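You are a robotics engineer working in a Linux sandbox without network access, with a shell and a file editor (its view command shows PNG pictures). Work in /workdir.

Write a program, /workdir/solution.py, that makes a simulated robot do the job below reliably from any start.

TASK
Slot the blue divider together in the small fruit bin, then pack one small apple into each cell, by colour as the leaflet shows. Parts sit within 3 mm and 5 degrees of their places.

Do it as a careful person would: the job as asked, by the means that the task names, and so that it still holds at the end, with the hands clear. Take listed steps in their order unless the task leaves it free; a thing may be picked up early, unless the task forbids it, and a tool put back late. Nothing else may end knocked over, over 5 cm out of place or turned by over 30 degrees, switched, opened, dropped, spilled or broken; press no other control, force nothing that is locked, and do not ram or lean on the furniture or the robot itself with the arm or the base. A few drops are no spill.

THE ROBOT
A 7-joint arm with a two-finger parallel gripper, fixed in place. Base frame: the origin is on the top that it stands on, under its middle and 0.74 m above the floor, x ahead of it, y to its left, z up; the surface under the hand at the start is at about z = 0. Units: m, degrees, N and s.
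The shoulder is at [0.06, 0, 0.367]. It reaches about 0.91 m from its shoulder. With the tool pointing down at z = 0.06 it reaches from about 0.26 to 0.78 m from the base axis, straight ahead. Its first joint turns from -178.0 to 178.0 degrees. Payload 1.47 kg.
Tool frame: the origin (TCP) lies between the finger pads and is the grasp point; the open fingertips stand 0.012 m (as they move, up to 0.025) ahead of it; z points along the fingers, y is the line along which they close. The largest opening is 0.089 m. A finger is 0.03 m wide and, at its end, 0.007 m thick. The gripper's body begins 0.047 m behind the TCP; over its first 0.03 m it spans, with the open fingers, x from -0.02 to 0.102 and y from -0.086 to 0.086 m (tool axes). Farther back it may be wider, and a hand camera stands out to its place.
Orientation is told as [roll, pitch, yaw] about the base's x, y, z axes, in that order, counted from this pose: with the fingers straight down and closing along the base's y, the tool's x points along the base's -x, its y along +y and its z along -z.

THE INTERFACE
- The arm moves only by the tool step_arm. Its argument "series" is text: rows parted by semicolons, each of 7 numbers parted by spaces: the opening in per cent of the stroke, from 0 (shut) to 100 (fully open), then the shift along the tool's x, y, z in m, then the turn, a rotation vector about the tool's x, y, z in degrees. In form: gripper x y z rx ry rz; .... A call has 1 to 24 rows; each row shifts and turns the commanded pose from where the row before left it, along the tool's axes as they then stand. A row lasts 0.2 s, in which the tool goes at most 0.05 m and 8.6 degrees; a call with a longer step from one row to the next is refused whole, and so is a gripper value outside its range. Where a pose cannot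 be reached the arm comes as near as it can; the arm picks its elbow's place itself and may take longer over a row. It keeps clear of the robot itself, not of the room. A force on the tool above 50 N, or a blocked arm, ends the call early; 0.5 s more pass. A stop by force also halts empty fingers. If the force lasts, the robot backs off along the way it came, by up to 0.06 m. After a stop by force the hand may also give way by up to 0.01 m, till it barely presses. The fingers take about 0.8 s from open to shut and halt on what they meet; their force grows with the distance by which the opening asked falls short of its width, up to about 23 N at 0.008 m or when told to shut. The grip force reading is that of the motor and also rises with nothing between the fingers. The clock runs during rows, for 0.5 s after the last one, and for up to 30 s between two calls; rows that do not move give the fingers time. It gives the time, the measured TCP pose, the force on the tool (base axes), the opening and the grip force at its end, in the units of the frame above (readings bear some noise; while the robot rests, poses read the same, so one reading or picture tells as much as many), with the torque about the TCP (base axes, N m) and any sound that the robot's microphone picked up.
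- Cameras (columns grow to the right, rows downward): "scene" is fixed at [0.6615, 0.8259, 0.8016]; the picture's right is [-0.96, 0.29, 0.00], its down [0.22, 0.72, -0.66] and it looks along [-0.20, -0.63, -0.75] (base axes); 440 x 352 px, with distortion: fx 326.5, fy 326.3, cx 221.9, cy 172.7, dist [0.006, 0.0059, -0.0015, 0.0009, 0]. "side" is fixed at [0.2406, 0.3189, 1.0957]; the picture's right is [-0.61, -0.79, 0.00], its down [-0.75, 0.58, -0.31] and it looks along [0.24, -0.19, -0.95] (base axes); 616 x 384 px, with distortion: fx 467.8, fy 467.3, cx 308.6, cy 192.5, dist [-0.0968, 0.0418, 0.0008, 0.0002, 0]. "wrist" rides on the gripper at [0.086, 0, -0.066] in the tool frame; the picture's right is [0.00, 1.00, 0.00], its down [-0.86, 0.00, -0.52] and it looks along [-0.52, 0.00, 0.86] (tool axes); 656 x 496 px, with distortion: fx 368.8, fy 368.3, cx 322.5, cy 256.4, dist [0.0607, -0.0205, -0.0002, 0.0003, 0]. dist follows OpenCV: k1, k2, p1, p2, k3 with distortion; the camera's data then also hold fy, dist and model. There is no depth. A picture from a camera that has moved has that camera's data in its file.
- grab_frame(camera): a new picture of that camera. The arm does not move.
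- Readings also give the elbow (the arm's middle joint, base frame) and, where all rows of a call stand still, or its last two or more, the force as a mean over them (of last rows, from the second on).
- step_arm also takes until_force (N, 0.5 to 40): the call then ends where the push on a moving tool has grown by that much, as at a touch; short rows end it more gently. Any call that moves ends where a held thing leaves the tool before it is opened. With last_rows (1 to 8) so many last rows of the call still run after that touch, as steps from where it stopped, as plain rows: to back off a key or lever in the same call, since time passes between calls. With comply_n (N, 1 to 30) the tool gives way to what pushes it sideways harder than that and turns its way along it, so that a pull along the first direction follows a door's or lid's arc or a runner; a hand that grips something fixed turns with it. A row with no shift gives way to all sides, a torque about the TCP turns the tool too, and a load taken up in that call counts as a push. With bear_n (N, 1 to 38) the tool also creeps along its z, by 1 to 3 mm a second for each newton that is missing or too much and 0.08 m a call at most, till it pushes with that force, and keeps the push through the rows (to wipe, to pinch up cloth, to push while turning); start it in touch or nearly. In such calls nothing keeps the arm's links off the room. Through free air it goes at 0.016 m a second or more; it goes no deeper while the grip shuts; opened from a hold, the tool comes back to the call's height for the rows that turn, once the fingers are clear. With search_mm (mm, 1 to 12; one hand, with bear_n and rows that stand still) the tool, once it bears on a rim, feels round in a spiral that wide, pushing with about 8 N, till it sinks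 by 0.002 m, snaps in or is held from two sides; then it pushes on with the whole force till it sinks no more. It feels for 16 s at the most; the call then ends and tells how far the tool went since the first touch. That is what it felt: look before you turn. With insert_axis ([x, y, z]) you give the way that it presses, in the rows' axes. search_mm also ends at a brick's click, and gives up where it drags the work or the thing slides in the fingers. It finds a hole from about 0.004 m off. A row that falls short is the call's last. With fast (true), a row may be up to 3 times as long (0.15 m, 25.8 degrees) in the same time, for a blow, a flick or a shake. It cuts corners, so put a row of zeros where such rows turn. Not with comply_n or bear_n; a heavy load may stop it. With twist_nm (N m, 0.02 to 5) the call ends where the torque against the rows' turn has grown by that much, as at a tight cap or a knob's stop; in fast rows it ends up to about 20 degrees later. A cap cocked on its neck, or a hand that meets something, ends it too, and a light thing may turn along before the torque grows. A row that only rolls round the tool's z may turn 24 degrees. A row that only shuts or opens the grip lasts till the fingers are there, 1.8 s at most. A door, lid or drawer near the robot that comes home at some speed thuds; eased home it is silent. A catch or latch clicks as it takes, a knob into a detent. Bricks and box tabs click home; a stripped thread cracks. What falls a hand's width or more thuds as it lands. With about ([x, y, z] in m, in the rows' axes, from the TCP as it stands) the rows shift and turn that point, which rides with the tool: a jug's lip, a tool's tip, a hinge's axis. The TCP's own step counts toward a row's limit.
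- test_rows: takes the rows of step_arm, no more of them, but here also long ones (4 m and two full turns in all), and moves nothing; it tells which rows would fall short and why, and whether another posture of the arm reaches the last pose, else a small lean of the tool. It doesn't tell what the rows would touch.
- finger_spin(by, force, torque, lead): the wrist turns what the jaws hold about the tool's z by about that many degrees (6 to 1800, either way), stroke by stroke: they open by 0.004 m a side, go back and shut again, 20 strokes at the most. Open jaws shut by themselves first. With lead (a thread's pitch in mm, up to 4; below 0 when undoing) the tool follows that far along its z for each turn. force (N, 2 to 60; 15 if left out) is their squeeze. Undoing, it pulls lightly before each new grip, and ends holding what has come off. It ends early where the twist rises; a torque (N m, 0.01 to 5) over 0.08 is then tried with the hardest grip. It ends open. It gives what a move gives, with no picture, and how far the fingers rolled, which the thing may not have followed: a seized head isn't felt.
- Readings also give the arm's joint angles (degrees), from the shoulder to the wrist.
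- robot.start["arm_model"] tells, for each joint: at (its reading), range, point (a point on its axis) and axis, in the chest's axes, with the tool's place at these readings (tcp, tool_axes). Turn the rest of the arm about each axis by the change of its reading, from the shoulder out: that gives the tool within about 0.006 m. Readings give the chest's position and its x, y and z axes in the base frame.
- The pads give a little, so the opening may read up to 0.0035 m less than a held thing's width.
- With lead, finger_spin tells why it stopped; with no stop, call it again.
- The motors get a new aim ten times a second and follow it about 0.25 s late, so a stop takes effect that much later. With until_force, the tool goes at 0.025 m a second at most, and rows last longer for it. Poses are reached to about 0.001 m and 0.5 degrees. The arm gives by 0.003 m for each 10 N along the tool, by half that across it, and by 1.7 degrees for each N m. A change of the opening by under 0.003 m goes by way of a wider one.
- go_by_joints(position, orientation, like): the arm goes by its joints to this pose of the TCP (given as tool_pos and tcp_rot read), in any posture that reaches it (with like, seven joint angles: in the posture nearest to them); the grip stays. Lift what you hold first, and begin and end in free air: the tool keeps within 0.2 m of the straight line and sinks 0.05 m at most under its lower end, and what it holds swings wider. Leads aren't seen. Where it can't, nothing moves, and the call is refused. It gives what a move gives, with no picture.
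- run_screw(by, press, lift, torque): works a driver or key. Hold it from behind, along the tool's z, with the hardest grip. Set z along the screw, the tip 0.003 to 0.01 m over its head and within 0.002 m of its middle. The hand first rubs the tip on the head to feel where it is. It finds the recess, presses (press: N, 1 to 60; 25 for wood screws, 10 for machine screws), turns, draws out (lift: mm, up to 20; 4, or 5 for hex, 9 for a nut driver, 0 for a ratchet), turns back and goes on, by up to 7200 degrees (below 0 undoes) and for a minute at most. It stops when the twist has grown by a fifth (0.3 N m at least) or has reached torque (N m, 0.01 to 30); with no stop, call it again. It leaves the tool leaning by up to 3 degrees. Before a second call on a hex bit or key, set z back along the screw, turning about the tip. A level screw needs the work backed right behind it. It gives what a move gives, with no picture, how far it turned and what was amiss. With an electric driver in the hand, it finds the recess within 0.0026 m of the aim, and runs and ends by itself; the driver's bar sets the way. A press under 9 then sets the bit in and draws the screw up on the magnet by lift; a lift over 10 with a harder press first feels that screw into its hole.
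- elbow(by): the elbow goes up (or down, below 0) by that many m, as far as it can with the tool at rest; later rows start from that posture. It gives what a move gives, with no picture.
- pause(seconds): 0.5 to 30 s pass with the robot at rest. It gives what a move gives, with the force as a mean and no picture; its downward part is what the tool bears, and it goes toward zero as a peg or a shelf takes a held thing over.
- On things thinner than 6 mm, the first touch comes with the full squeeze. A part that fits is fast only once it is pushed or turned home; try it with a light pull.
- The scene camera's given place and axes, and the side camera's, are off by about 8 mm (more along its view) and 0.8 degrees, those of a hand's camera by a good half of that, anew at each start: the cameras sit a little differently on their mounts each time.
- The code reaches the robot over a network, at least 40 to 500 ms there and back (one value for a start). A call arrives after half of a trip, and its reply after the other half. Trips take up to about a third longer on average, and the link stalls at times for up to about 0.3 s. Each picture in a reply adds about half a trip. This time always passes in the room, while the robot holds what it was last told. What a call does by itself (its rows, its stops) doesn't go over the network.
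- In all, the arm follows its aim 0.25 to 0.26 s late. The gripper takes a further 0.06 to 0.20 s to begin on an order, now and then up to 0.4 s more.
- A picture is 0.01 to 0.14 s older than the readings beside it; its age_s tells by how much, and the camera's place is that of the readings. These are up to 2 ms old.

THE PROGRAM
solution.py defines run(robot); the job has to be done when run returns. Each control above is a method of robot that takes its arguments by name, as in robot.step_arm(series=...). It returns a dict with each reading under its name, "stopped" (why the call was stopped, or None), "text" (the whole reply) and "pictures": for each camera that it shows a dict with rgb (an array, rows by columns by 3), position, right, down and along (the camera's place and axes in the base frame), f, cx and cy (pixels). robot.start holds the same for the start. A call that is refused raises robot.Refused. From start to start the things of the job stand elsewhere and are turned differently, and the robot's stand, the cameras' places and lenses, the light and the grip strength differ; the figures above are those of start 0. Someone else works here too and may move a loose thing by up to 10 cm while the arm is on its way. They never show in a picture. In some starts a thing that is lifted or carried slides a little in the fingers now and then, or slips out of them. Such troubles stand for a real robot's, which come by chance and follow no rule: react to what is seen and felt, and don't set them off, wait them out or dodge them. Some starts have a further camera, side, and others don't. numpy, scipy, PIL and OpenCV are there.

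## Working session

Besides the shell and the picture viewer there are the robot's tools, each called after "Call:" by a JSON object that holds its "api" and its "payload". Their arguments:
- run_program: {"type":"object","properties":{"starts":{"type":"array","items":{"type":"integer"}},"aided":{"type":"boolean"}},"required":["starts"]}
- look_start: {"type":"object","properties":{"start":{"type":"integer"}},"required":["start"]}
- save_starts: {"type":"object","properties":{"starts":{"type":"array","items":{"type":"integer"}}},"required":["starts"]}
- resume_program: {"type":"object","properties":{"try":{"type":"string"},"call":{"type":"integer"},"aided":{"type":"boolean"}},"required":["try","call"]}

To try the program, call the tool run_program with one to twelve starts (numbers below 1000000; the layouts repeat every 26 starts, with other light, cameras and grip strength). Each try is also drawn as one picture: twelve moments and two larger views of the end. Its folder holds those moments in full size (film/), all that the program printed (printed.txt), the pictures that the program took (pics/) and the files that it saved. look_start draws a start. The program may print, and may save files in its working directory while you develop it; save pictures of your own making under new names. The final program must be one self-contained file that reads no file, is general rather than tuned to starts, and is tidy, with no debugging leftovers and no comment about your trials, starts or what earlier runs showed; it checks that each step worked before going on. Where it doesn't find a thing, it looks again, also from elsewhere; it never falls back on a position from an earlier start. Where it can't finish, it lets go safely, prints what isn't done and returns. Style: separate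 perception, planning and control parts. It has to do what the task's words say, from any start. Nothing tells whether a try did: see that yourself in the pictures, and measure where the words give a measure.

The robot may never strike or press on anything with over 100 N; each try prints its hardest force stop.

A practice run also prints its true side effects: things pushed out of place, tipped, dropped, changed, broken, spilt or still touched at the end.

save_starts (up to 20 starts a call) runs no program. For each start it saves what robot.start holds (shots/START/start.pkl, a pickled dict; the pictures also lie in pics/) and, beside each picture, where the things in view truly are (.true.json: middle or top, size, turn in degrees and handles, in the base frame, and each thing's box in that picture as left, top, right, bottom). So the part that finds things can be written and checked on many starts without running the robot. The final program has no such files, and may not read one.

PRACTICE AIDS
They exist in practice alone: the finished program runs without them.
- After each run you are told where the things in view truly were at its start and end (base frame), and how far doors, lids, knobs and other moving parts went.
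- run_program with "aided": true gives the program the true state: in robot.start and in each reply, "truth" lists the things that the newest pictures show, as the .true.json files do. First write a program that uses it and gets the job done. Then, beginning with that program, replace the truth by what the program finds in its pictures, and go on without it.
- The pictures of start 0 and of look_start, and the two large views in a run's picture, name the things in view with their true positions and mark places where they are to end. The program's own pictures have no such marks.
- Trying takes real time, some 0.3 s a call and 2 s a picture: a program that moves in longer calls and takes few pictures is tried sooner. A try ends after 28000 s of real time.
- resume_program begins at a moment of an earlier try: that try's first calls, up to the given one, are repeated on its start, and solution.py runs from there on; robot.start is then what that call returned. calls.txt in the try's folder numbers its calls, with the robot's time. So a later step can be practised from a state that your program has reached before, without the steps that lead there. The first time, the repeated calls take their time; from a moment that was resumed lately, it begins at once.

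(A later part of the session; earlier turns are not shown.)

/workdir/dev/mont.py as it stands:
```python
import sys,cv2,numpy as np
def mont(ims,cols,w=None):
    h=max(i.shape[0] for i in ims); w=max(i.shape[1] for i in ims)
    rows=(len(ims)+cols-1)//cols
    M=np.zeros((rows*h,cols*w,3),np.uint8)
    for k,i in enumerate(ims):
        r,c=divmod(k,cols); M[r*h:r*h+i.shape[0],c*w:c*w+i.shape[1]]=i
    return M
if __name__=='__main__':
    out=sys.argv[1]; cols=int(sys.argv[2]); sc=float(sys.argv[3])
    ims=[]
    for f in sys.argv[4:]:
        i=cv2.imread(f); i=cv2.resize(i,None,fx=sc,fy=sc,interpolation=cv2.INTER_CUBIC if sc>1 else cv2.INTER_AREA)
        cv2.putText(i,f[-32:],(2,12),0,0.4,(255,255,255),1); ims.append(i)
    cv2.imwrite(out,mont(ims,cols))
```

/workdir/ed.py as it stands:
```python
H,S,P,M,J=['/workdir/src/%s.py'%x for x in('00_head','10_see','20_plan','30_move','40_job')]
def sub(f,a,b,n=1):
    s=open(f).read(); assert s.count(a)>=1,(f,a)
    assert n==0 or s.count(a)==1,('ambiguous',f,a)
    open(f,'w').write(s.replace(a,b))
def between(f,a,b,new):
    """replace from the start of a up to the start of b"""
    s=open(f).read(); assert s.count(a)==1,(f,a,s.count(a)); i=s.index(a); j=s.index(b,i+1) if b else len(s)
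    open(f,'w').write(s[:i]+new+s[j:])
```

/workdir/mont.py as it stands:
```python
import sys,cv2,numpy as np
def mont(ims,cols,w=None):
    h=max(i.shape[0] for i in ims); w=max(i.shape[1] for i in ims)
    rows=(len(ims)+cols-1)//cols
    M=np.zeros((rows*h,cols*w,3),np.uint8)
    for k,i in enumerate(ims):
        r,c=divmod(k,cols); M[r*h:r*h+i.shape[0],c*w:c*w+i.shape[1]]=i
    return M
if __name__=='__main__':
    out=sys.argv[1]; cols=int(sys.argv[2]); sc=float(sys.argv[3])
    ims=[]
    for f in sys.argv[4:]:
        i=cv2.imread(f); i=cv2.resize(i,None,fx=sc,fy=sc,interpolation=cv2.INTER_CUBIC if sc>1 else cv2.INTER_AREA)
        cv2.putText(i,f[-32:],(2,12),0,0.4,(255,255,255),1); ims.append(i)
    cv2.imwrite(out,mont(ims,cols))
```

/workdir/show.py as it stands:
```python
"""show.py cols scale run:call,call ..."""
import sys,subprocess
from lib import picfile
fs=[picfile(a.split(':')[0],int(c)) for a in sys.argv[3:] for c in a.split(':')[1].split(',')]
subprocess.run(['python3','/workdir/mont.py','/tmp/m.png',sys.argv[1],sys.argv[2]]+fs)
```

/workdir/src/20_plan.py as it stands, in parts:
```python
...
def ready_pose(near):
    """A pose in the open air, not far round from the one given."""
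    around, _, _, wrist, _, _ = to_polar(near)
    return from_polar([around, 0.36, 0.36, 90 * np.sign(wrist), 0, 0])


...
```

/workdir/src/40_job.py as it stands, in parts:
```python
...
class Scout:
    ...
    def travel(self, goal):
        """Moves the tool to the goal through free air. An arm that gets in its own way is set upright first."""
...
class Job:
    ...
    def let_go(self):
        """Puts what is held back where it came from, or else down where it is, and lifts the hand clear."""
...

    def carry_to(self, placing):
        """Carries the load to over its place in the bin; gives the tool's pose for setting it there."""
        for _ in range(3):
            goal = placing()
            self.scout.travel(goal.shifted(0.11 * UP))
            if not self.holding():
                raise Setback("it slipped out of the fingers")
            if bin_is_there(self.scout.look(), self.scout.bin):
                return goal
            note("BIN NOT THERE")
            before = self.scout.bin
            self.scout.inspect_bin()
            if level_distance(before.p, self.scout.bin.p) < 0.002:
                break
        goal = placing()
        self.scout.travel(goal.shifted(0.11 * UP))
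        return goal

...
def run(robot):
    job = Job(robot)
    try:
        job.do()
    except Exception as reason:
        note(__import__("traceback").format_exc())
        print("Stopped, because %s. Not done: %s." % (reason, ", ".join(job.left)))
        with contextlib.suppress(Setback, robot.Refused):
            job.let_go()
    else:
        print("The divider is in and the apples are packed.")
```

View /tmp/m.png

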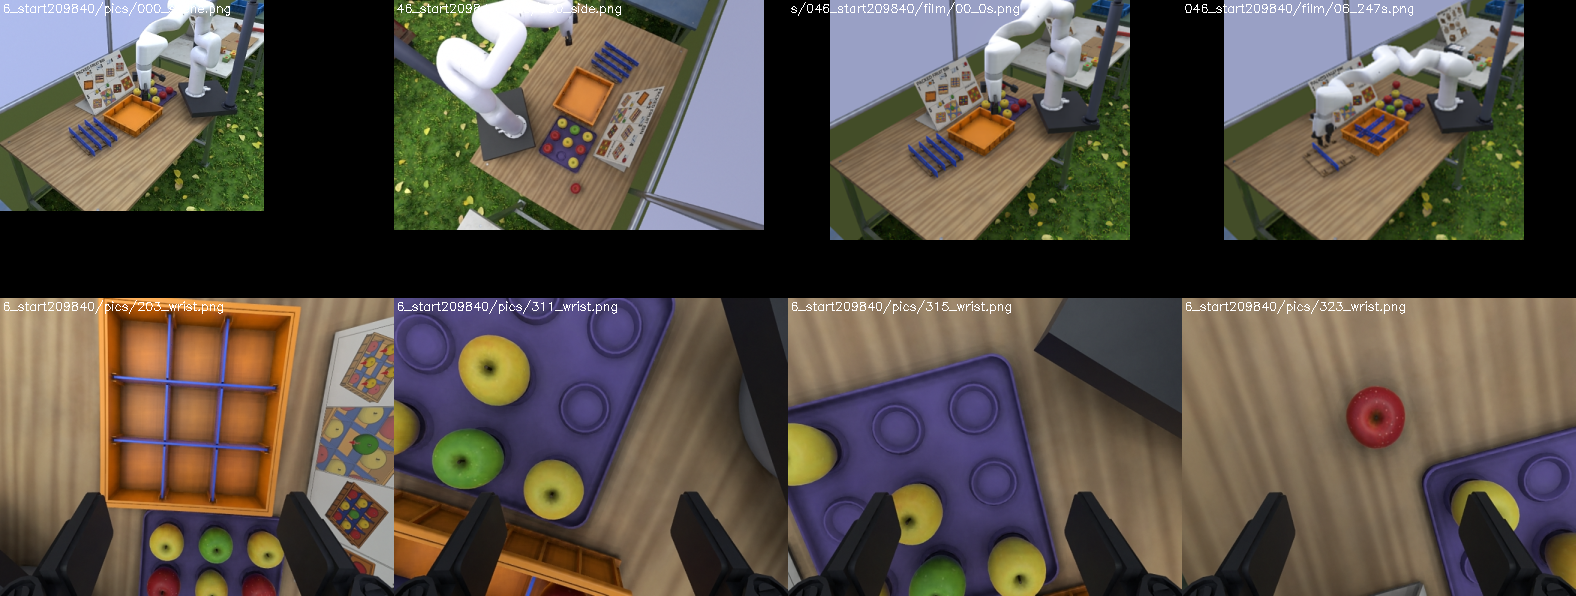

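```bash
cd /workdir && grep -n "class Setback\|class OutOfReach\|class Unfinished" -A2 src/*.py | head -20; python3 - <<'EOF'
from ed import *
sub(J,'''        print("Stopped, because %s. Not done: %s." % (reason, ", ".join(job.left)))
        with contextlib.suppress(Setback, robot.Refused):
            job.let_go()
    else:
        print("The divider is in and the apples are packed.")
''','''        print("Stopped, because %s. Not done: %s." % (reason, ", ".join(job.left)))
    else:
        print("The divider is in and the apples are packed.")
    with contextlib.suppress(Setback, robot.Refused):
        job.withdraw()
''')
sub(J,'''    def carry_to(self, placing):''','''    def withdraw(self):
        """Leaves the hand empty and high up in the open air."""
        self.let_go()
        self.scout.travel(ready_pose(self.arm.pose))

    def carry_to(self, placing):''')
EOF
cat mk.sh dig.sh; cat src/90_dev.py | head -70; ./mk.sh; cat dev/drop.py
```

```text
src/00_head.py:66:class Setback(Exception):
src/00_head.py-67-    """A step did not work out; it may be tried again after a new look."""
src/00_head.py-68-
--
src/00_head.py:70:class OutOfReach(Setback):
src/00_head.py-71-    """No pose or route was found that the arm reaches and that keeps it clear of things."""
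src/00_head.py-72-
--
src/00_head.py:74:class Unfinished(Exception):
src/00_head.py-75-    """A step that the job depends on could not be done."""
src/00_head.py-76-
#!/bin/bash
cd /workdir; cat src/[0-8]*.py src/90_dev.py > solution.py; python3 -m py_compile solution.py
#!/bin/bash
for d in runs/$1*; do echo "== $d"; grep -E "SETBACK|STOP|TEXT|NOT THERE|Traceback|Error|SLID|LOST|!!" $d/log.txt | cut -c1-${2:-190}; done


# ---- development hooks (not part of the final file) ----
np.set_printoptions(precision=4, suppress=True, linewidth=200)
_log = open("log.txt", "w")
_state = {"calls": 0, "t": 0}


def note(*a):
    print("[%d %.0fs]" % (_state["calls"], _state["t"]), *a, file=_log, flush=True)


def _truth_offset(p):
    d = [p - t["centre"] for t in _state.get("truth", []) if t["name"] == "small apple"]
    return 1000 * min(d, key=np.linalg.norm) if d else None


class _Spy:
    def __init__(self, robot):
        self._r = robot; self.start = robot.start; self.Refused = robot.Refused; self._last = robot.start

    def __getattr__(self, name):
        f = getattr(self._r, name)

        def call(**kw):
            r = f(**kw); _state["calls"] += 1
            if "tool_pos" in r:
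                self._last = r; _state["t"] = r["time"]
                if r["stopped"] and "as much as was asked" not in r["stopped"]: note("  STOP", r["stopped"][:150])
                extra = [l for l in r["text"].split("\n") if "sound" in l or "short" in l or "hear" in l]
                if extra: note("  TEXT", extra)
            if "truth" in r:
                _state["truth"] = r["truth"]; _state["all"] = r["truth"] + _state.get("all", [])[:200]
            if name == "grab_frame" and "truth" in r and self._last["gripper_width"] < 0.06:
                P = Pose(np.array(self._last["tool_pos"]), Rotation.from_euler("xyz", self._last["tcp_rot"], degrees=True).as_matrix() @ TOOL_DOWN)
                for t in r["truth"]:
                    if ("apple" in t["name"] or "divider" in t["name"]) and np.linalg.norm(P.local(t["centre"])) < 0.04:
                        note("  truth in hand", P.local(t["centre"]), "tilt", t["tilt"])
            return r
        return call


def _score():
    T = _state.get("truth", [])
    b = [t for t in T if t["name"] == "small fruit bin"]
    if not b: return
    B = upright(*b[0]["centre"][:2], 0, b[0]["yaw"])
    inb = lambda t: (np.abs(B.local(t["centre"])[:2]) < BIN_OUTER).all()
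    st = [(round(1000 * min(np.linalg.norm(B.local(t["centre"]) - s.pose.p) for s in SLOTS), 1), t["tilt"]) for t in T if "divider" in t["name"] and inb(t)]
    ap = [(round(1000 * min(level_distance(B.local(t["centre"]), cell_middle(c)) for c in CELLS), 1), t["tilt"]) for t in T if t["name"] == "small apple" and inb(t)]
    note("!! SCORE strips", len(st), max([s[0] for s in st] or [0]), "tilt", max([s[1] for s in st] or [0]), "apples", len(ap), sorted(float(a[0]) for a in ap)[-3:], "tilts", sorted(a[1] for a in ap)[-2:])


_run = run


def run(robot):
    import traceback
    try:
        _run(_Spy(robot))
        _score()
    except Exception:
        note(traceback.format_exc()); print("CRASH", traceback.format_exc()[-600:])

# ---- dev harness: let go of the n-th load on purpose, to practise the recovery ----
_plan = {}
_travel = Scout.travel
_pick = Job.pick_up


def _pick_up(self, thing, *a):
    _pick(self, thing, *a)
    _plan[thing] = _plan.get(thing, 0) + 1
    _plan["armed"] = (thing, _plan[thing]) in _plan["drops"] and _plan["drops"][thing, _plan[thing]]


def _drop_travel(self, goal):
    if self.load and _plan.get("armed"):
        share, _plan["armed"] = _plan["armed"], False
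        poses = self.planner.route(self.arm.aim, goal, round(self.arm.width, 3), self.load.points)
        self.arm.follow(poses[:max(1, int(round(share * len(poses))))])
        note("!! DROP at", self.arm.pose.p, "share", share)
        self.arm.grip(self.arm.width + 0.012)
        self.arm.grip(0)
        raise Setback("the arm stopped: dropped on purpose")
    _travel(self, goal)


Scout.travel, Job.pick_up = _drop_travel, _pick_up
_run2 = run


def run(robot):
    rng = np.random.default_rng(int(abs(robot.start["pictures"]["scene"]["position"][0]) * 1e6) + SEED)
    _plan["drops"] = DROPS(rng)
    note("drops", _plan["drops"])
    _run2(robot)
```

Call:
{"api": "run_program", "payload": {"starts": [208555,234009,234035,234061,234002,234029,234056,234083,234110,234137,234164,234191]}}

```text
start 208555: the program ran to its end; ended at 515 s after 316 calls; force stops 0; side effects: none; picture: runs/047_start208555/film.png
truly, at the start (base frame, m): small fruit bin middle [0.451, -0.032, 0.028], turned -137.0 degrees; long divider strip middle [0.199, 0.266, 0.03], turned 43.0 degrees; short divider strip middle [0.236, 0.227, 0.03], turned 43.0 degrees; long divider strip middle [0.273, 0.187, 0.03], turned 43.0 degrees; short divider strip middle [0.31, 0.148, 0.03], turned 43.0 degrees; small apple middle [0.517, -0.315, 0.03], turned 121.0 degrees; small apple middle [0.56, -0.384, 0.029], turned -172.0 degrees; small apple middle [0.601, -0.451, 0.029], turned -105.0 degrees; small apple middle [0.586, -0.273, 0.029], turned -38.0 degrees; small apple middle [0.627, -0.342, 0.03], turned 29.0 degrees; small apple middle [0.668, -0.412, 0.029], turned 96.0 degrees; small apple middle [0.655, -0.233, 0.03], turned 163.0 degrees; small apple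 middle [0.697, -0.301, 0.029], turned -130.0 degrees; small apple middle [0.737, -0.369, 0.03], turned -63.0 degrees; strip rack middle [0.255, 0.207, 0.012], turned -47.0 degrees; packing leaflet middle [0.695, 0.134, 0.133], turned -53.0 degrees
truly, at the end (base frame, m): small fruit bin middle [0.452, -0.032, 0.028], turned -137.0 degrees; long divider strip middle [0.479, -0.06, 0.025], turned 44.0 degrees; short divider strip middle [0.484, -0.001, 0.025], turned -47.0 degrees; long divider strip middle [0.426, -0.003, 0.025], turned 44.0 degrees; short divider strip middle [0.42, -0.063, 0.048], turned -45.0 degrees; small apple middle [0.517, -0.315, 0.03], turned 121.0 degrees; small apple middle [0.56, -0.384, 0.029], turned -172.0 degrees; small apple middle [0.601, -0.451, 0.029], turned -105.0 degrees; small apple middle [0.586, -0.273, 0.029], turned -38.0 degrees; small apple middle [0.627, -0.342, 0.03], turned 29.0 degrees; small apple middle [0.668, -0.412, 0.029], turned 96.0 degrees; small apple middle [0.655, -0.233, 0.03], turned 163.0 degrees; small apple middle [0.697, -0.301, 0.029], turned -130.0 degrees; small apple middle [0.737, -0.369, 0.03], turned -63.0 degrees; strip rack middle [0.254, 0.208, 0.012], turned -46.0 degrees
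Looking again, because the arm stopped: stopped in row 9: the held thing left the tool; the commanded pose is now the measured one.
Looking again, because the arm stopped: stopped in row 12: the held thing left the tool; the commanded pose is now the measured one.
Looking again, because the arm stopped: stopped in row 14: the held thing left the tool; the commanded pose is now the measured one.
Stopped, because a short strip was not found. Not done: the divider, packing the apples.

start 234009: the program ran to its end; ended at 828 s after 511 calls; force stops 0; side effects: none; picture: runs/047_start234009/film.png
truly, at the start (base frame, m): small fruit bin middle [0.451, -0.032, 0.028], turned -137.0 degrees; long divider strip middle [0.199, 0.266, 0.03], turned 43.0 degrees; short divider strip middle [0.236, 0.227, 0.03], turned 43.0 degrees; long divider strip middle [0.273, 0.187, 0.03], turned 43.0 degrees; short divider strip middle [0.31, 0.148, 0.03], turned 43.0 degrees; small apple middle [0.517, -0.315, 0.03], turned 121.0 degrees; small apple middle [0.56, -0.384, 0.029], turned -172.0 degrees; small apple middle [0.6, -0.451, 0.029], turned -105.0 degrees; small apple middle [0.585, -0.273, 0.029], turned -38.0 degrees; small apple middle [0.627, -0.342, 0.03], turned 29.0 degrees; small apple middle [0.668, -0.412, 0.029], turned 96.0 degrees; small apple middle [0.655, -0.233, 0.03], turned 163.0 degrees; small apple middle [0.697, -0.301, 0.029], turned -130.0 degrees; small apple middle [0.737, -0.369, 0.03], turned -63.0 degrees; strip rack middle [0.255, 0.207, 0.012], turned -47.0 degrees; packing leaflet middle [0.695, 0.134, 0.133], turned -53.0 degrees
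truly, at the end (base frame, m): small fruit bin middle [0.451, -0.032, 0.028], turned -137.0 degrees; long divider strip middle [0.477, -0.06, 0.025], turned 43.0 degrees; short divider strip middle [0.483, -0.002, 0.025], turned -47.0 degrees; long divider strip middle [0.425, -0.003, 0.025], turned 43.0 degrees; short divider strip middle [0.419, -0.062, 0.025], turned -47.0 degrees; small apple middle [0.397, 0.025, 0.031], turned 144.0 degrees; small apple middle [0.57, -0.028, 0.03], turned -154.0 degrees; small apple middle [0.441, -0.148, 0.03], turned -72.0 degrees; small apple middle [0.45, -0.032, 0.03], turned -20.0 degrees; small apple middle [0.503, -0.089, 0.031], turned 83.0 degrees; small apple middle [0.332, -0.037, 0.03], turned 114.0 degrees; small apple middle [0.515, 0.029, 0.031], turned 151.0 degrees; small apple middle [0.462, 0.087, 0.03], turned -112.0 degrees; small apple middle [0.386, -0.091, 0.031], turned -45.0 degrees; packing leaflet middle [0.695, 0.134, 0.133], turned -53.0 degrees; strip rack middle [0.255, 0.207, 0.012], turned -47.0 degrees
The divider is in and the apples are packed.

start 234035: the program ran to its end; ended at 746 s after 467 calls; force stops 0; side effects: none; picture: runs/047_start234035/film.png
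truly, at the start (base frame, m): small fruit bin middle [0.451, -0.032, 0.028], turned -137.0 degrees; long divider strip middle [0.199, 0.266, 0.03], turned 43.0 degrees; short divider strip middle [0.236, 0.227, 0.03], turned 43.0 degrees; long divider strip middle [0.273, 0.187, 0.03], turned 43.0 degrees; short divider strip middle [0.31, 0.148, 0.03], turned 43.0 degrees; small apple middle [0.517, -0.315, 0.03], turned 121.0 degrees; small apple middle [0.56, -0.384, 0.029], turned -172.0 degrees; small apple middle [0.6, -0.451, 0.029], turned -105.0 degrees; small apple middle [0.585, -0.273, 0.029], turned -38.0 degrees; small apple middle [0.627, -0.342, 0.03], turned 29.0 degrees; small apple middle [0.668, -0.412, 0.029], turned 96.0 degrees; small apple middle [0.655, -0.233, 0.03], turned 163.0 degrees; small apple middle [0.697, -0.301, 0.029], turned -130.0 degrees; small apple middle [0.737, -0.369, 0.03], turned -63.0 degrees; apple tray middle [0.627, -0.342, 0.007], turned -59.0 degrees
truly, at the end (base frame, m): small fruit bin middle [0.452, -0.032, 0.028], turned -137.0 degrees; long divider strip middle [0.479, -0.061, 0.025], turned 43.0 degrees; short divider strip middle [0.483, -0.002, 0.025], turned -47.0 degrees; long divider strip middle [0.425, -0.004, 0.025], turned 43.0 degrees; short divider strip middle [0.42, -0.063, 0.025], turned -47.0 degrees; small apple middle [0.398, 0.024, 0.031], turned -115.0 degrees; small apple middle [0.57, -0.029, 0.03], turned -154.0 degrees; small apple middle [0.441, -0.15, 0.03], turned -77.0 degrees; small apple middle [0.451, -0.032, 0.03], turned -20.0 degrees; small apple middle [0.505, -0.09, 0.031], turned 73.0 degrees; small apple middle [0.333, -0.038, 0.03], turned 114.0 degrees;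 small apple middle [0.516, 0.028, 0.031], turned 151.0 degrees; small apple middle [0.464, 0.086, 0.03], turned -111.0 degrees; small apple middle [0.388, -0.093, 0.031], turned -40.0 degrees; packing leaflet middle [0.695, 0.134, 0.133], turned -53.0 degrees; strip rack middle [0.256, 0.206, 0.012], turned -47.0 degrees
The divider is in and the apples are packed.

start 234061: the program ran to its end; ended at 804 s after 462 calls; force stops 0; side effects: none; picture: runs/047_start234061/film.png
truly, at the start (base frame, m): small fruit bin middle [0.451, -0.032, 0.028], turned -137.0 degrees; long divider strip middle [0.199, 0.266, 0.03], turned 43.0 degrees; short divider strip middle [0.236, 0.227, 0.03], turned 43.0 degrees; long divider strip middle [0.273, 0.187, 0.03], turned 43.0 degrees; short divider strip middle [0.31, 0.148, 0.03], turned 43.0 degrees; small apple middle [0.517, -0.315, 0.03], turned 121.0 degrees; small apple middle [0.56, -0.384, 0.029], turned -172.0 degrees; small apple middle [0.6, -0.451, 0.029], turned -105.0 degrees; small apple middle [0.585, -0.273, 0.029], turned -38.0 degrees; small apple middle [0.627, -0.342, 0.03], turned 29.0 degrees; small apple middle [0.668, -0.412, 0.029], turned 96.0 degrees; small apple middle [0.655, -0.233, 0.03], turned 163.0 degrees; small apple middle [0.697, -0.301, 0.029], turned -130.0 degrees; small apple middle [0.737, -0.369, 0.03], turned -63.0 degrees; packing leaflet middle [0.695, 0.134, 0.133], turned -53.0 degrees; strip rack middle [0.255, 0.207, 0.012], turned -47.0 degrees
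truly, at the end (base frame, m): small fruit bin middle [0.451, -0.033, 0.028], turned -137.0 degrees; long divider strip middle [0.477, -0.061, 0.025], turned 43.0 degrees; short divider strip middle [0.483, -0.002, 0.025], turned -47.0 degrees; long divider strip middle [0.424, -0.004, 0.025], turned 43.0 degrees; short divider strip middle [0.419, -0.063, 0.025], turned -47.0 degrees; small apple middle [0.398, 0.024, 0.031], turned 144.0 degrees; small apple middle [0.569, -0.03, 0.03], turned 136.0 degrees; small apple middle [0.441, -0.148, 0.03], turned -75.0 degrees; small apple middle [0.45, -0.033, 0.03], turned -20.0 degrees; small apple middle [0.504, -0.09, 0.031], turned 53.0 degrees; small apple middle [0.333, -0.037, 0.03], turned 116.0 degrees; small apple middle [0.515, 0.027, 0.031], turned 91.0 degrees; small apple middle [0.462, 0.086, 0.03], turned -112.0 degrees; small apple middle [0.387, -0.093, 0.031], turned -48.0 degrees
The divider is in and the apples are packed.

start 234002: the program ran to its end; ended at 767 s after 495 calls; force stops 0; side effects: none; picture: runs/047_start234002/film.png
truly, at the start (base frame, m): small fruit bin middle [0.325, -0.169, 0.028], turned 95.0 degrees; long divider strip middle [0.312, 0.222, 0.03], turned 31.0 degrees; short divider strip middle [0.339, 0.175, 0.03], turned 31.0 degrees; long divider strip middle [0.367, 0.129, 0.03], turned 31.0 degrees; short divider strip middle [0.394, 0.082, 0.03], turned 31.0 degrees; small apple middle [0.223, -0.392, 0.03], turned 84.0 degrees; small apple middle [0.216, -0.472, 0.029], turned 151.0 degrees; small apple middle [0.208, -0.55, 0.029], turned -142.0 degrees; small apple middle [0.303, -0.399, 0.029], turned -75.0 degrees; small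 apple middle [0.295, -0.479, 0.03], turned -8.0 degrees; small apple middle [0.286, -0.559, 0.029], turned 59.0 degrees; small apple middle [0.529, -0.433, 0.026], turned -27.0 degrees; small apple middle [0.375, -0.488, 0.029], turned -167.0 degrees; small apple middle [0.366, -0.567, 0.03], turned -100.0 degrees; apple tray middle [0.295, -0.479, 0.007], turned -96.0 degrees
truly, at the end (base frame, m): small fruit bin middle [0.325, -0.169, 0.028], turned 95.0 degrees; long divider strip middle [0.364, -0.166, 0.025], turned -85.0 degrees; short divider strip middle [0.322, -0.125, 0.025], turned 5.0 degrees; long divider strip middle [0.286, -0.172, 0.025], turned -85.0 degrees; short divider strip middle [0.329, -0.213, 0.025], turned 5.0 degrees; small apple middle [0.319, -0.081, 0.031], turned -176.0 degrees; small apple middle [0.241, -0.087, 0.03], turned -169.0 degrees; small apple middle [0.41, -0.25, 0.03], turned -23.0 degrees; small apple middle [0.325, -0.169, 0.03], turned -45.0 degrees; small apple middle [0.246, -0.175, 0.031], turned 27.0 degrees; small apple middle [0.395, -0.075, 0.03], turned 94.0 degrees; small apple middle [0.403, -0.161, 0.031], turned -21.0 degrees; small apple middle [0.256, -0.263, 0.03], turned -142.0 degrees; small apple middle [0.333, -0.257, 0.031], turned 0.0 degrees; packing leaflet middle [0.61, -0.123, 0.133], turned -90.0 degrees; apple tray middle [0.295, -0.479, 0.007], turned -96.0 degrees
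Looking again, because the fingers met something beside the apple.
The divider is in and the apples are packed.

start 234029: the program ran to its end; ended at 844 s after 473 calls; force stops 0; side effects: none; picture: runs/047_start234029/film.png
truly, at the start (base frame, m): small fruit bin middle [0.383, -0.275, 0.028], turned 179.0 degrees; long divider strip middle [0.757, -0.124, 0.03], turned -68.0 degrees; short divider strip middle [0.707, -0.144, 0.03], turned -68.0 degrees; long divider strip middle [0.657, -0.164, 0.03], turned -68.0 degrees; short divider strip middle [0.607, -0.185, 0.03], turned -68.0 degrees; small apple middle [0.112, -0.209, 0.03], turned 6.0 degrees; small apple middle [0.032, -0.219, 0.029], turned 73.0 degrees; small apple middle [-0.047, -0.228, 0.029], turned 140.0 degrees; small apple middle [0.121, -0.288, 0.029], turned -153.0 degrees; small apple middle [0.042, -0.297, 0.03], turned -86.0 degrees; small apple middle [-0.039, -0.306, 0.029], turned -19.0 degrees; small apple middle [0.129, -0.368, 0.03], turned 48.0 degrees; small apple middle [0.05, -0.378, 0.029], turned 115.0 degrees; small apple middle [-0.029, -0.386, 0.03], turned -178.0 degrees; apple tray middle [0.041, -0.297, 0.007], turned -174.0 degrees; packing leaflet middle [0.331, -0.564, 0.133], turned -179.0 degrees
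truly, at the end (base frame, m): small fruit bin middle [0.384, -0.275, 0.028], turned 179.0 degrees; long divider strip middle [0.383, -0.314, 0.025], turned -1.0 degrees; short divider strip middle [0.339, -0.274, 0.025], turned -91.0 degrees; long divider strip middle [0.384, -0.236, 0.025], turned -1.0 degrees; short divider strip middle [0.428, -0.275, 0.025], turned -91.0 degrees; small apple middle [0.384, -0.196, 0.031], turned 46.0 degrees; small apple middle [0.472, -0.356, 0.03], turned 157.0 degrees; small apple middle [0.296, -0.353, 0.03], turned -160.0 degrees; small apple middle [0.383, -0.274, 0.03], turned -139.0 degrees; small apple middle [0.382, -0.352, 0.031], turned -86.0 degrees; small apple middle [0.295, -0.195, 0.03], turned 38.0 degrees; small apple middle [0.472, -0.277, 0.031], turned 73.0 degrees; small apple middle [0.473, -0.198, 0.03], turned 119.0 degrees; small apple middle [0.297, -0.272, 0.031], turned -135.0 degrees; packing leaflet middle [0.331, -0.564, 0.133], turned -179.0 degrees
The divider is in and the apples are packed.

start 234056: the program ran to its end; ended at 807 s after 507 calls; force stops 0; side effects: none; picture: runs/047_start234056/film.png
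truly, at the start (base frame, m): small fruit bin middle [0.392, 0.023, 0.028], turned 123.0 degrees; long divider strip middle [0.768, 0.261, 0.03], turned -58.0 degrees; short divider strip middle [0.722, 0.233, 0.03], turned -58.0 degrees; long divider strip middle [0.676, 0.204, 0.03], turned -58.0 degrees; short divider strip middle [0.63, 0.176, 0.03], turned -58.0 degrees; small apple middle [0.137, -0.133, 0.03], turned 67.0 degrees; small apple middle [0.106, -0.207, 0.029], turned 134.0 degrees; small apple middle [0.075, -0.28, 0.029], turned -159.0 degrees; small apple middle [0.211, -0.163, 0.029], turned -92.0 degrees; small apple middle [0.179, -0.237, 0.03], turned -25.0 degrees; small apple middle [0.147, -0.311, 0.029], turned 42.0 degrees; small apple middle [0.284, -0.196, 0.03], turned 109.0 degrees; small apple middle [0.254, -0.27, 0.029], turned 176.0 degrees; small apple middle [0.222, -0.342, 0.03], turned -117.0 degrees; packing leaflet middle [0.619, -0.215, 0.133], turned -132.0 degrees
truly, at the end (base frame, m): small fruit bin middle [0.392, 0.023, 0.028], turned 123.0 degrees; long divider strip middle [0.425, 0.044, 0.025], turned -57.0 degrees; short divider strip middle [0.416, -0.013, 0.025], turned 33.0 degrees; long divider strip middle [0.36, 0.002, 0.025], turned -57.0 degrees; short divider strip middle [0.369, 0.059, 0.025], turned 33.0 degrees; small apple middle [0.327, -0.019, 0.031], turned 179.0 degrees; small apple middle [0.376, -0.093, 0.03], turned -167.0 degrees; small apple middle [0.507, -0.009, 0.03], turned -58.0 degrees; small apple middle [0.393, 0.024, 0.03], turned -75.0 degrees; small apple middle [0.458, 0.066, 0.031], turned 39.0 degrees; small apple middle [0.411, 0.138, 0.03], turned 119.0 degrees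; small apple middle [0.345, 0.098, 0.031], turned 141.0 degrees; small apple middle [0.279, 0.055, 0.03], turned -137.0 degrees; small apple middle [0.441, -0.05, 0.031], turned -57.0 degrees
The divider is in and the apples are packed.

start 234083: the program ran to its end; ended at 881 s after 521 calls; force stops 0; side effects: none; picture: runs/047_start234083/film.png
truly, at the start (base frame, m): small fruit bin middle [0.444, -0.044, 0.028], turned -60.0 degrees; long divider strip middle [0.235, 0.299, 0.03], turned 44.0 degrees; short divider strip middle [0.273, 0.26, 0.03], turned 44.0 degrees; long divider strip middle [0.31, 0.221, 0.03], turned 44.0 degrees; short divider strip middle [0.348, 0.182, 0.03], turned 44.0 degrees; small apple middle [0.592, -0.244, 0.03], turned 118.0 degrees; small apple middle [0.63, -0.315, 0.029], turned -175.0 degrees; small apple middle [0.668, -0.384, 0.029], turned -108.0 degrees; small apple middle [0.662, -0.206, 0.029], turned -41.0 degrees; small apple middle [0.7, -0.277, 0.03], turned 26.0 degrees; small apple middle [0.737, -0.348, 0.029], turned 93.0 degrees; small apple middle [0.734, -0.169, 0.03], turned 160.0 degrees; small apple middle [0.772, -0.239, 0.029], turned -133.0 degrees; small apple middle [0.808, -0.31, 0.03], turned -66.0 degrees
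truly, at the end (base frame, m): small fruit bin middle [0.444, -0.045, 0.028], turned -60.0 degrees; long divider strip middle [0.478, -0.025, 0.025], turned -60.0 degrees; short divider strip middle [0.422, -0.006, 0.025], turned 30.0 degrees; long divider strip middle [0.41, -0.065, 0.025], turned -60.0 degrees; short divider strip middle [0.466, -0.083, 0.025], turned 30.0 degrees; small apple middle [0.4, 0.031, 0.031], turned -157.0 degrees; small apple middle [0.333, -0.008, 0.03], turned -151.0 degrees; small apple middle [0.42, -0.159, 0.03], turned -85.0 degrees; small apple middle [0.442, -0.045, 0.03], turned -25.0 degrees; small apple middle [0.512, -0.006, 0.031], turned 66.0 degrees; small apple middle [0.556, -0.083, 0.03], turned 118.0 degrees; small apple middle [0.376, -0.084, 0.031], turned 160.0 degrees; small apple middle [0.468, 0.071, 0.03], turned -122.0 degrees; small apple middle [0.489, -0.121, 0.031], turned -16.0 degrees; packing leaflet middle [0.694, 0.145, 0.133], turned -44.0 degrees
The divider is in and the apples are packed.

start 234110: the program ran to its end; ended at 709 s after 434 calls; force stops 0; side effects: none; picture: runs/047_start234110/film.png
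truly, at the start (base frame, m): small fruit bin middle [0.304, -0.15, 0.028], turned -95.0 degrees; long divider strip middle [0.303, 0.253, 0.03], turned -17.0 degrees; short divider strip middle [0.287, 0.202, 0.03], turned -17.0 degrees; long divider strip middle [0.271, 0.15, 0.03], turned -17.0 degrees; short divider strip middle [0.256, 0.098, 0.03], turned -17.0 degrees; small apple middle [0.235, -0.385, 0.03], turned 90.0 degrees; small apple middle [0.236, -0.466, 0.029], turned 157.0 degrees; small apple middle [0.236, -0.545, 0.029], turned -136.0 degrees; small apple middle [0.315, -0.384, 0.029], turned -69.0 degrees; small apple middle [0.315, -0.465, 0.03], turned -2.0 degrees; small apple middle [0.18, -0.643, 0.025], turned -119.0 degrees; small apple middle [0.395, -0.385, 0.03], turned 132.0 degrees; small apple middle [0.396, -0.465, 0.029], turned -161.0 degrees; small apple middle [0.396, -0.544, 0.03], turned -94.0 degrees; apple tray middle [0.315, -0.465, 0.007], turned -90.0 degrees; packing leaflet middle [0.572, -0.103, 0.133], turned -89.0 degrees
truly, at the end (base frame, m): small fruit bin middle [0.304, -0.151, 0.028], turned -95.0 degrees; long divider strip middle [0.343, -0.154, 0.025], turned -95.0 degrees; short divider strip middle [0.301, -0.195, 0.025], turned -5.0 degrees; long divider strip middle [0.265, -0.147, 0.025], turned -95.0 degrees; short divider strip middle [0.308, -0.106, 0.025], turned -5.0 degrees; small apple middle [0.312, -0.064, 0.031], turned 110.0 degrees; small apple middle [0.234, -0.057, 0.03], turned 177.0 degrees; small apple middle [0.218, -0.23, 0.03], turned -96.0 degrees; small apple middle [0.303, -0.15, 0.03], turned -49.0 degrees; small apple middle [0.382, -0.158, 0.031], turned 44.0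 degrees; small apple middle [0.375, -0.245, 0.03], turned -79.0 degrees; small apple middle [0.226, -0.144, 0.031], turned 127.0 degrees; small apple middle [0.391, -0.07, 0.03], turned -146.0 degrees; small apple middle [0.296, -0.238, 0.031], turned -74.0 degrees; packing leaflet middle [0.572, -0.103, 0.133], turned -89.0 degrees
The divider is in and the apples are packed.

start 234137: the program ran to its end; ended at 745 s after 454 calls; force stops 0; side effects: none; picture: runs/047_start234137/film.png
truly, at the start (base frame, m): small fruit bin middle [0.362, 0.278, 0.028], turned -178.0 degrees; long divider strip middle [-0.027, 0.355, 0.03], turned 63.0 degrees; short divider strip middle [0.021, 0.33, 0.03], turned 63.0 degrees; long divider strip middle [0.069, 0.306, 0.03], turned 63.0 degrees; short divider strip middle [0.117, 0.281, 0.03], turned 63.0 degrees; small apple middle [0.581, 0.186, 0.03], turned -179.0 degrees; small apple middle [0.661, 0.188, 0.029], turned -112.0 degrees; small apple middle [0.74, 0.19, 0.029], turned -45.0 degrees; small apple middle [0.579, 0.267, 0.029], turned 22.0 degrees; small apple middle [0.659, 0.267, 0.03], turned 89.0 degrees; small apple middle [0.74, 0.268, 0.029], turned 156.0 degrees; small apple middle [0.579, 0.347, 0.03], turned -137.0 degrees; small apple middle [0.659, 0.349, 0.029], turned -70.0 degrees; small apple middle [0.738, 0.349, 0.03], turned -3.0 degrees; packing leaflet middle [0.365, 0.607, 0.133], turned -1.0 degrees; strip rack middle [0.045, 0.318, 0.012], turned -27.0 degrees
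truly, at the end (base frame, m): small fruit bin middle [0.362, 0.278, 0.028], turned -178.0 degrees; long divider strip middle [0.361, 0.317, 0.025], turned 2.0 degrees; short divider strip middle [0.407, 0.279, 0.025], turned 92.0 degrees; long divider strip middle [0.363, 0.239, 0.025], turned 2.0 degrees; short divider strip middle [0.318, 0.277, 0.025], turned 92.0 degrees; small apple middle [0.366, 0.2, 0.031], turned -158.0 degrees; small apple middle [0.273, 0.355, 0.03], turned -91.0 degrees; small apple middle [0.448, 0.36, 0.03], turned -4.0 degrees; small apple middle [0.363, 0.278, 0.03], turned 57.0 degrees; small apple middle [0.359, 0.355, 0.031], turned 131.0 degrees; small apple middle [0.455, 0.201, 0.03], turned -177.0 degrees; small apple middle [0.275, 0.276, 0.031], turned -131.0 degrees; small apple middle [0.276, 0.198, 0.03], turned -49.0 degrees; small apple middle [0.451, 0.281, 0.031], turned 23.0 degrees
The divider is in and the apples are packed.

start 234164: the program ran to its end; ended at 842 s after 513 calls; force stops 0; side effects: none; picture: runs/047_start234164/film.png
truly, at the start (base frame, m): small fruit bin middle [0.382, -0.284, 0.028], turned 179.0 degrees; long divider strip middle [0.766, -0.273, 0.03], turned -72.0 degrees; short divider strip middle [0.714, -0.29, 0.03], turned -72.0 degrees; long divider strip middle [0.663, -0.307, 0.03], turned -72.0 degrees; short divider strip middle [0.612, -0.323, 0.03], turned -72.0 degrees; small apple middle [0.089, -0.186, 0.03], turned 16.0 degrees; small apple middle [0.012, -0.209, 0.029], turned 83.0 degrees; small apple middle [-0.064, -0.23, 0.029], turned 150.0 degrees; small apple middle [0.112, -0.263, 0.029], turned -143.0 degrees; small apple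 middle [0.034, -0.284, 0.03], turned -76.0 degrees; small apple middle [-0.044, -0.306, 0.029], turned -9.0 degrees; small apple middle [0.132, -0.34, 0.03], turned 58.0 degrees; small apple middle [0.056, -0.363, 0.029], turned 125.0 degrees; small apple middle [-0.02, -0.384, 0.03], turned -168.0 degrees; packing leaflet middle [0.268, -0.567, 0.133], turned -179.0 degrees; apple tray middle [0.034, -0.285, 0.007], turned -164.0 degrees
truly, at the end (base frame, m): small fruit bin middle [0.383, -0.283, 0.028], turned 179.0 degrees; long divider strip middle [0.382, -0.321, 0.025], turned -1.0 degrees; short divider strip middle [0.339, -0.281, 0.025], turned -91.0 degrees; long divider strip middle [0.384, -0.244, 0.025], turned -1.0 degrees; short divider strip middle [0.427, -0.283, 0.025], turned -91.0 degrees; small apple middle [0.385, -0.204, 0.031], turned 45.0 degrees; small apple middle [0.47, -0.365, 0.03], turned 126.0 degrees; small apple middle [0.293, -0.359, 0.03], turned -141.0 degrees; small apple middle [0.384, -0.282, 0.03], turned -140.0 degrees; small apple middle [0.381, -0.36, 0.031], turned -27.0 degrees; small apple middle [0.295, -0.202, 0.03], turned 70.0 degrees; small apple middle [0.471, -0.285, 0.031], turned 72.0 degrees; small apple middle [0.473, -0.205, 0.03], turned -62.0 degrees; small apple middle [0.296, -0.28, 0.031], turned -125.0 degrees; packing leaflet middle [0.268, -0.567, 0.133], turned -179.0 degrees
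The divider is in and the apples are packed.

start 234191: the program ran to its end; ended at 907 s after 534 calls; force stops 0; side effects: none; picture: runs/047_start234191/film.png
truly, at the start (base frame, m): small fruit bin middle [0.451, -0.032, 0.028], turned -137.0 degrees; long divider strip middle [0.199, 0.266, 0.03], turned 43.0 degrees; short divider strip middle [0.236, 0.227, 0.03], turned 43.0 degrees; long divider strip middle [0.273, 0.187, 0.03], turned 43.0 degrees; short divider strip middle [0.31, 0.148, 0.03], turned 43.0 degrees; small apple middle [0.517, -0.315, 0.03], turned 121.0 degrees; small apple middle [0.56, -0.384, 0.029], turned -172.0 degrees; small apple middle [0.6, -0.451, 0.029], turned -105.0 degrees; small apple middle [0.585, -0.273, 0.029], turned -38.0 degrees; small apple middle [0.627, -0.342, 0.03], turned 29.0 degrees; small apple middle [0.668, -0.412, 0.029], turned 96.0 degrees; small apple middle [0.655, -0.233, 0.03], turned 163.0 degrees; small apple middle [0.697, -0.301, 0.029], turned -130.0 degrees; small apple middle [0.737, -0.369, 0.03], turned -63.0 degrees; apple tray middle [0.627, -0.342, 0.007], turned -59.0 degrees; packing leaflet middle [0.695, 0.134, 0.133], turned -53.0 degrees
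truly, at the end (base frame, m): small fruit bin middle [0.451, -0.033, 0.028], turned -137.0 degrees; long divider strip middle [0.478, -0.062, 0.025], turned 43.0 degrees; short divider strip middle [0.483, -0.004, 0.025], turned -47.0 degrees; long divider strip middle [0.425, -0.005, 0.025], turned 43.0 degrees; short divider strip middle [0.419, -0.064, 0.025], turned -47.0 degrees; small apple middle [0.397, 0.024, 0.031], turned 144.0 degrees; small apple middle [0.569, -0.031, 0.03], turned 136.0 degrees; small apple middle [0.44, -0.15, 0.03], turned -72.0 degrees; small apple middle [0.451, -0.033, 0.03], turned -20.0 degrees; small apple middle [0.503, -0.09, 0.031], turned 52.0 degrees; small apple middle [0.333, -0.038, 0.03], turned 116.0 degrees; small apple middle [0.516, 0.028, 0.031], turned 171.0 degrees; small apple middle [0.462, 0.086, 0.03], turned -112.0 degrees; small apple middle [0.386, -0.094, 0.031], turned -45.0 degrees; packing leaflet middle [0.695, 0.134, 0.133], turned -53.0 degrees; strip rack middle [0.255, 0.207, 0.012], turned -47.0 degrees
The divider is in and the apples are packed.
```

```bash
cd /workdir && L=runs/047_start208555/log.txt; grep -n -E "SETBACK|STOP|stray fit|gripped|laid|on rim|inserted|pressed|THREAD" $L | cut -c1-190 | head -60; ./dig.sh 047_start234002 150
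```

```text
15:[38 64s] gripped strip 0.0028 [ 0.3235  0.     21.231 ] polar [41.2484  0.2841  0.0507 -1.8892  0.      0.    ]
25:[58 100s] inserted [-0.1789  0.4356  0.0323 -0.      0.1     0.0151]
28:[68 117s] pressed 0.0 -0.7
31:[80 138s] gripped strip 0.0027 [ 0.6172  0.     20.9988] polar [62.2596  0.3004  0.0507 19.1119  0.      0.    ]
32:[85 148s]   STOP stopped in row 9: the held thing left the tool; the commanded pose is now the measured one
33:[85 148s] SETBACK the arm stopped: stopped in row 9: the held thing left the tool; the commanded pose is now the measured one
46:[98 165s]   stray fit long [0.3632 0.2295 0.0197] -138.8 pitch -3.4 roll 114.1 [0.1557 0.3566 0.8344]
47:[104 176s] gripped strip 0.0032 [-62.1026   0.      26.2154] polar [38.1839  0.4416  0.0459 -2.4211 20.7015  4.3539]
48:[113 192s] on rim [ 0.5181  0.7293 -4.1833  0.1003 -0.0997  0.2967]
61:[142 242s] inserted [ 0.308   0.1399  1.5167  0.1002  0.0998 -0.2035]
64:[150 258s] pressed 0.0 -0.5
67:[160 276s] gripped strip 0.0025 [ 0.5599  0.     19.3988] polar [52.3207  0.2875  0.0507  8.7037  0.      0.    ]
68:[162 279s]   STOP stopped in row 12: the held thing left the tool; the commanded pose is now the measured one
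69:[162 279s] SETBACK the arm stopped: stopped in row 12: the held thing left the tool; the commanded pose is now the measured one
74:[176 303s] gripped strip 0.0028 [ 0.3624  0.     21.2037] polar [52.3657  0.2883  0.0507  8.6157  0.      0.    ]
84:[195 338s] inserted [-0.1788  0.1419 -0.495   0.      0.     -0.1299]
87:[204 356s] pressed 0.0 -0.4
90:[214 373s] gripped strip 0.0027 [-0.5298  0.     19.7007] polar [ 31.006    0.2914   0.0507 -12.7978   0.       0.    ]
91:[218 381s]   STOP stopped in row 14: the held thing left the tool; the commanded pose is now the measured one
92:[218 381s] SETBACK the arm stopped: stopped in row 14: the held thing left the tool; the commanded pose is now the measured one
== runs/047_start234002
[434 676s] SETBACK the fingers met something beside the apple
```

```bash
cd /workdir && L=runs/047_start208555/log.txt; sed -n 88,125p $L | cut -c1-200; tail -12 $L | cut -c1-160; python3 show.py 4 0.5 047_start208555:215,218,224,226,230,234,238,244
```

```text
[206 361s]   joints [ 1.2779  0.0028 -1.1972 -0.0049 -0.4451 -0.1783  0.5758]
[207 361s] strips [('short', array([0.3099, 0.15  , 0.03  ]), -136.2, 1)]
[214 373s] gripped strip 0.0027 [-0.5298  0.     19.7007] polar [ 31.006    0.2914   0.0507 -12.7978   0.       0.    ]
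[218 381s]   STOP stopped in row 14: the held thing left the tool; the commanded pose is now the measured one
[218 381s] SETBACK the arm stopped: stopped in row 14: the held thing left the tool; the commanded pose is now the measured one
[220 384s]   joints [-30.2277  -5.6954  32.3545   1.3493  29.2171  -3.6453 -21.8136]
[223 386s] bin moved [-0.088  0.11   0.   ] 0.02
[224 388s]   joints [-0.206   0.1102  0.5811 -0.0287  0.1246  0.192   0.1916]
[225 388s] strips []
[226 390s]   joints [-3.6811 -0.31    3.5424  0.1946  2.2234 -0.846  -1.729 ]
[228 394s]   joints [ 3.4655 -0.3973 -3.1016  0.249  -1.7073  0.043   1.7421]
[230 397s]   joints [-16.8966   0.1491  17.0865  -0.128   -1.1758   0.4391   0.9214]
[231 397s] strips []
[231 397s] strips []
[231 397s] strips []
[231 397s] strips []
[231 397s]   known [np.float64(0.04), np.float64(0.0), np.float64(0.0)]
[231 397s]   known [np.float64(0.04), np.float64(0.0), np.float64(0.0)]
[231 397s]   known [np.float64(0.04), np.float64(0.0), np.float64(0.0)]
[232 401s]   joints [-19.6836   0.6311  22.3869  -0.3132  -4.4647   1.975    3.3792]
[235 403s] strips []
[236 407s]   joints [-18.3181  -2.5604  16.5335   1.0847   9.4246  -3.1003  -8.5932]
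[237 407s] strips []
[238 409s]   joints [-22.4335  -2.3685  18.1999   0.3664   8.0323  -2.6327  -9.1336]
[241 412s] strips []
[242 415s]   joints [ 22.8339  -0.1066 -22.8192  -0.2022   0.0895   0.3976   0.0233]
[245 418s] strips []
[246 420s]   joints [ 26.3415  -0.5965 -26.0577   0.0701  -1.3401   0.4993   1.0822]
[250 425s]   joints [ 20.8596  -1.4713 -19.9017   0.0426  -9.6075   0.5233   8.1713]
[254 431s]   joints [-21.3144   0.0716  21.6502  -0.0445  -0.7364   0.5393   0.5076]
[257 433s] strips []
[257 433s] strips []
[257 433s] strips []
[257 433s] strips []
[257 433s]   known [np.float64(0.03), np.float64(0.0), np.float64(0.03)]
[257 433s]   known [np.float64(0.03), np.float64(0.0), np.float64(0.03)]
[257 433s]   known [np.float64(0.03), np.float64(0.0), np.float64(0.03)]
[258 436s]   joints [ 0.1489  0.0356 -0.3493 -0.1738 -0.0222  0.0558 -0.0365]
               ~~~~~~~~~~~~^^^^^^^^^^^^^^^^^^^^^^
  File "solution.py", line 1954, in attempt
    return step(*arguments)
  File "solution.py", line 2059, in fill_slot
    strip = self.scout.find_strip(slot.kind)
  File "solution.py", line 1895, in find_strip
    return self.locate("a %s strip" % kind, places, spot, measure)
           ~~~~~~~~~~~^^^^^^^^^^^^^^^^^^^^^^^^^^^^^^^^^^^^^^^^^^^^
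  File "solution.py", line 1716, in locate
    raise Unfinished("%s was not found" % what)
<run_path>.Unfinished: a short strip was not found
```

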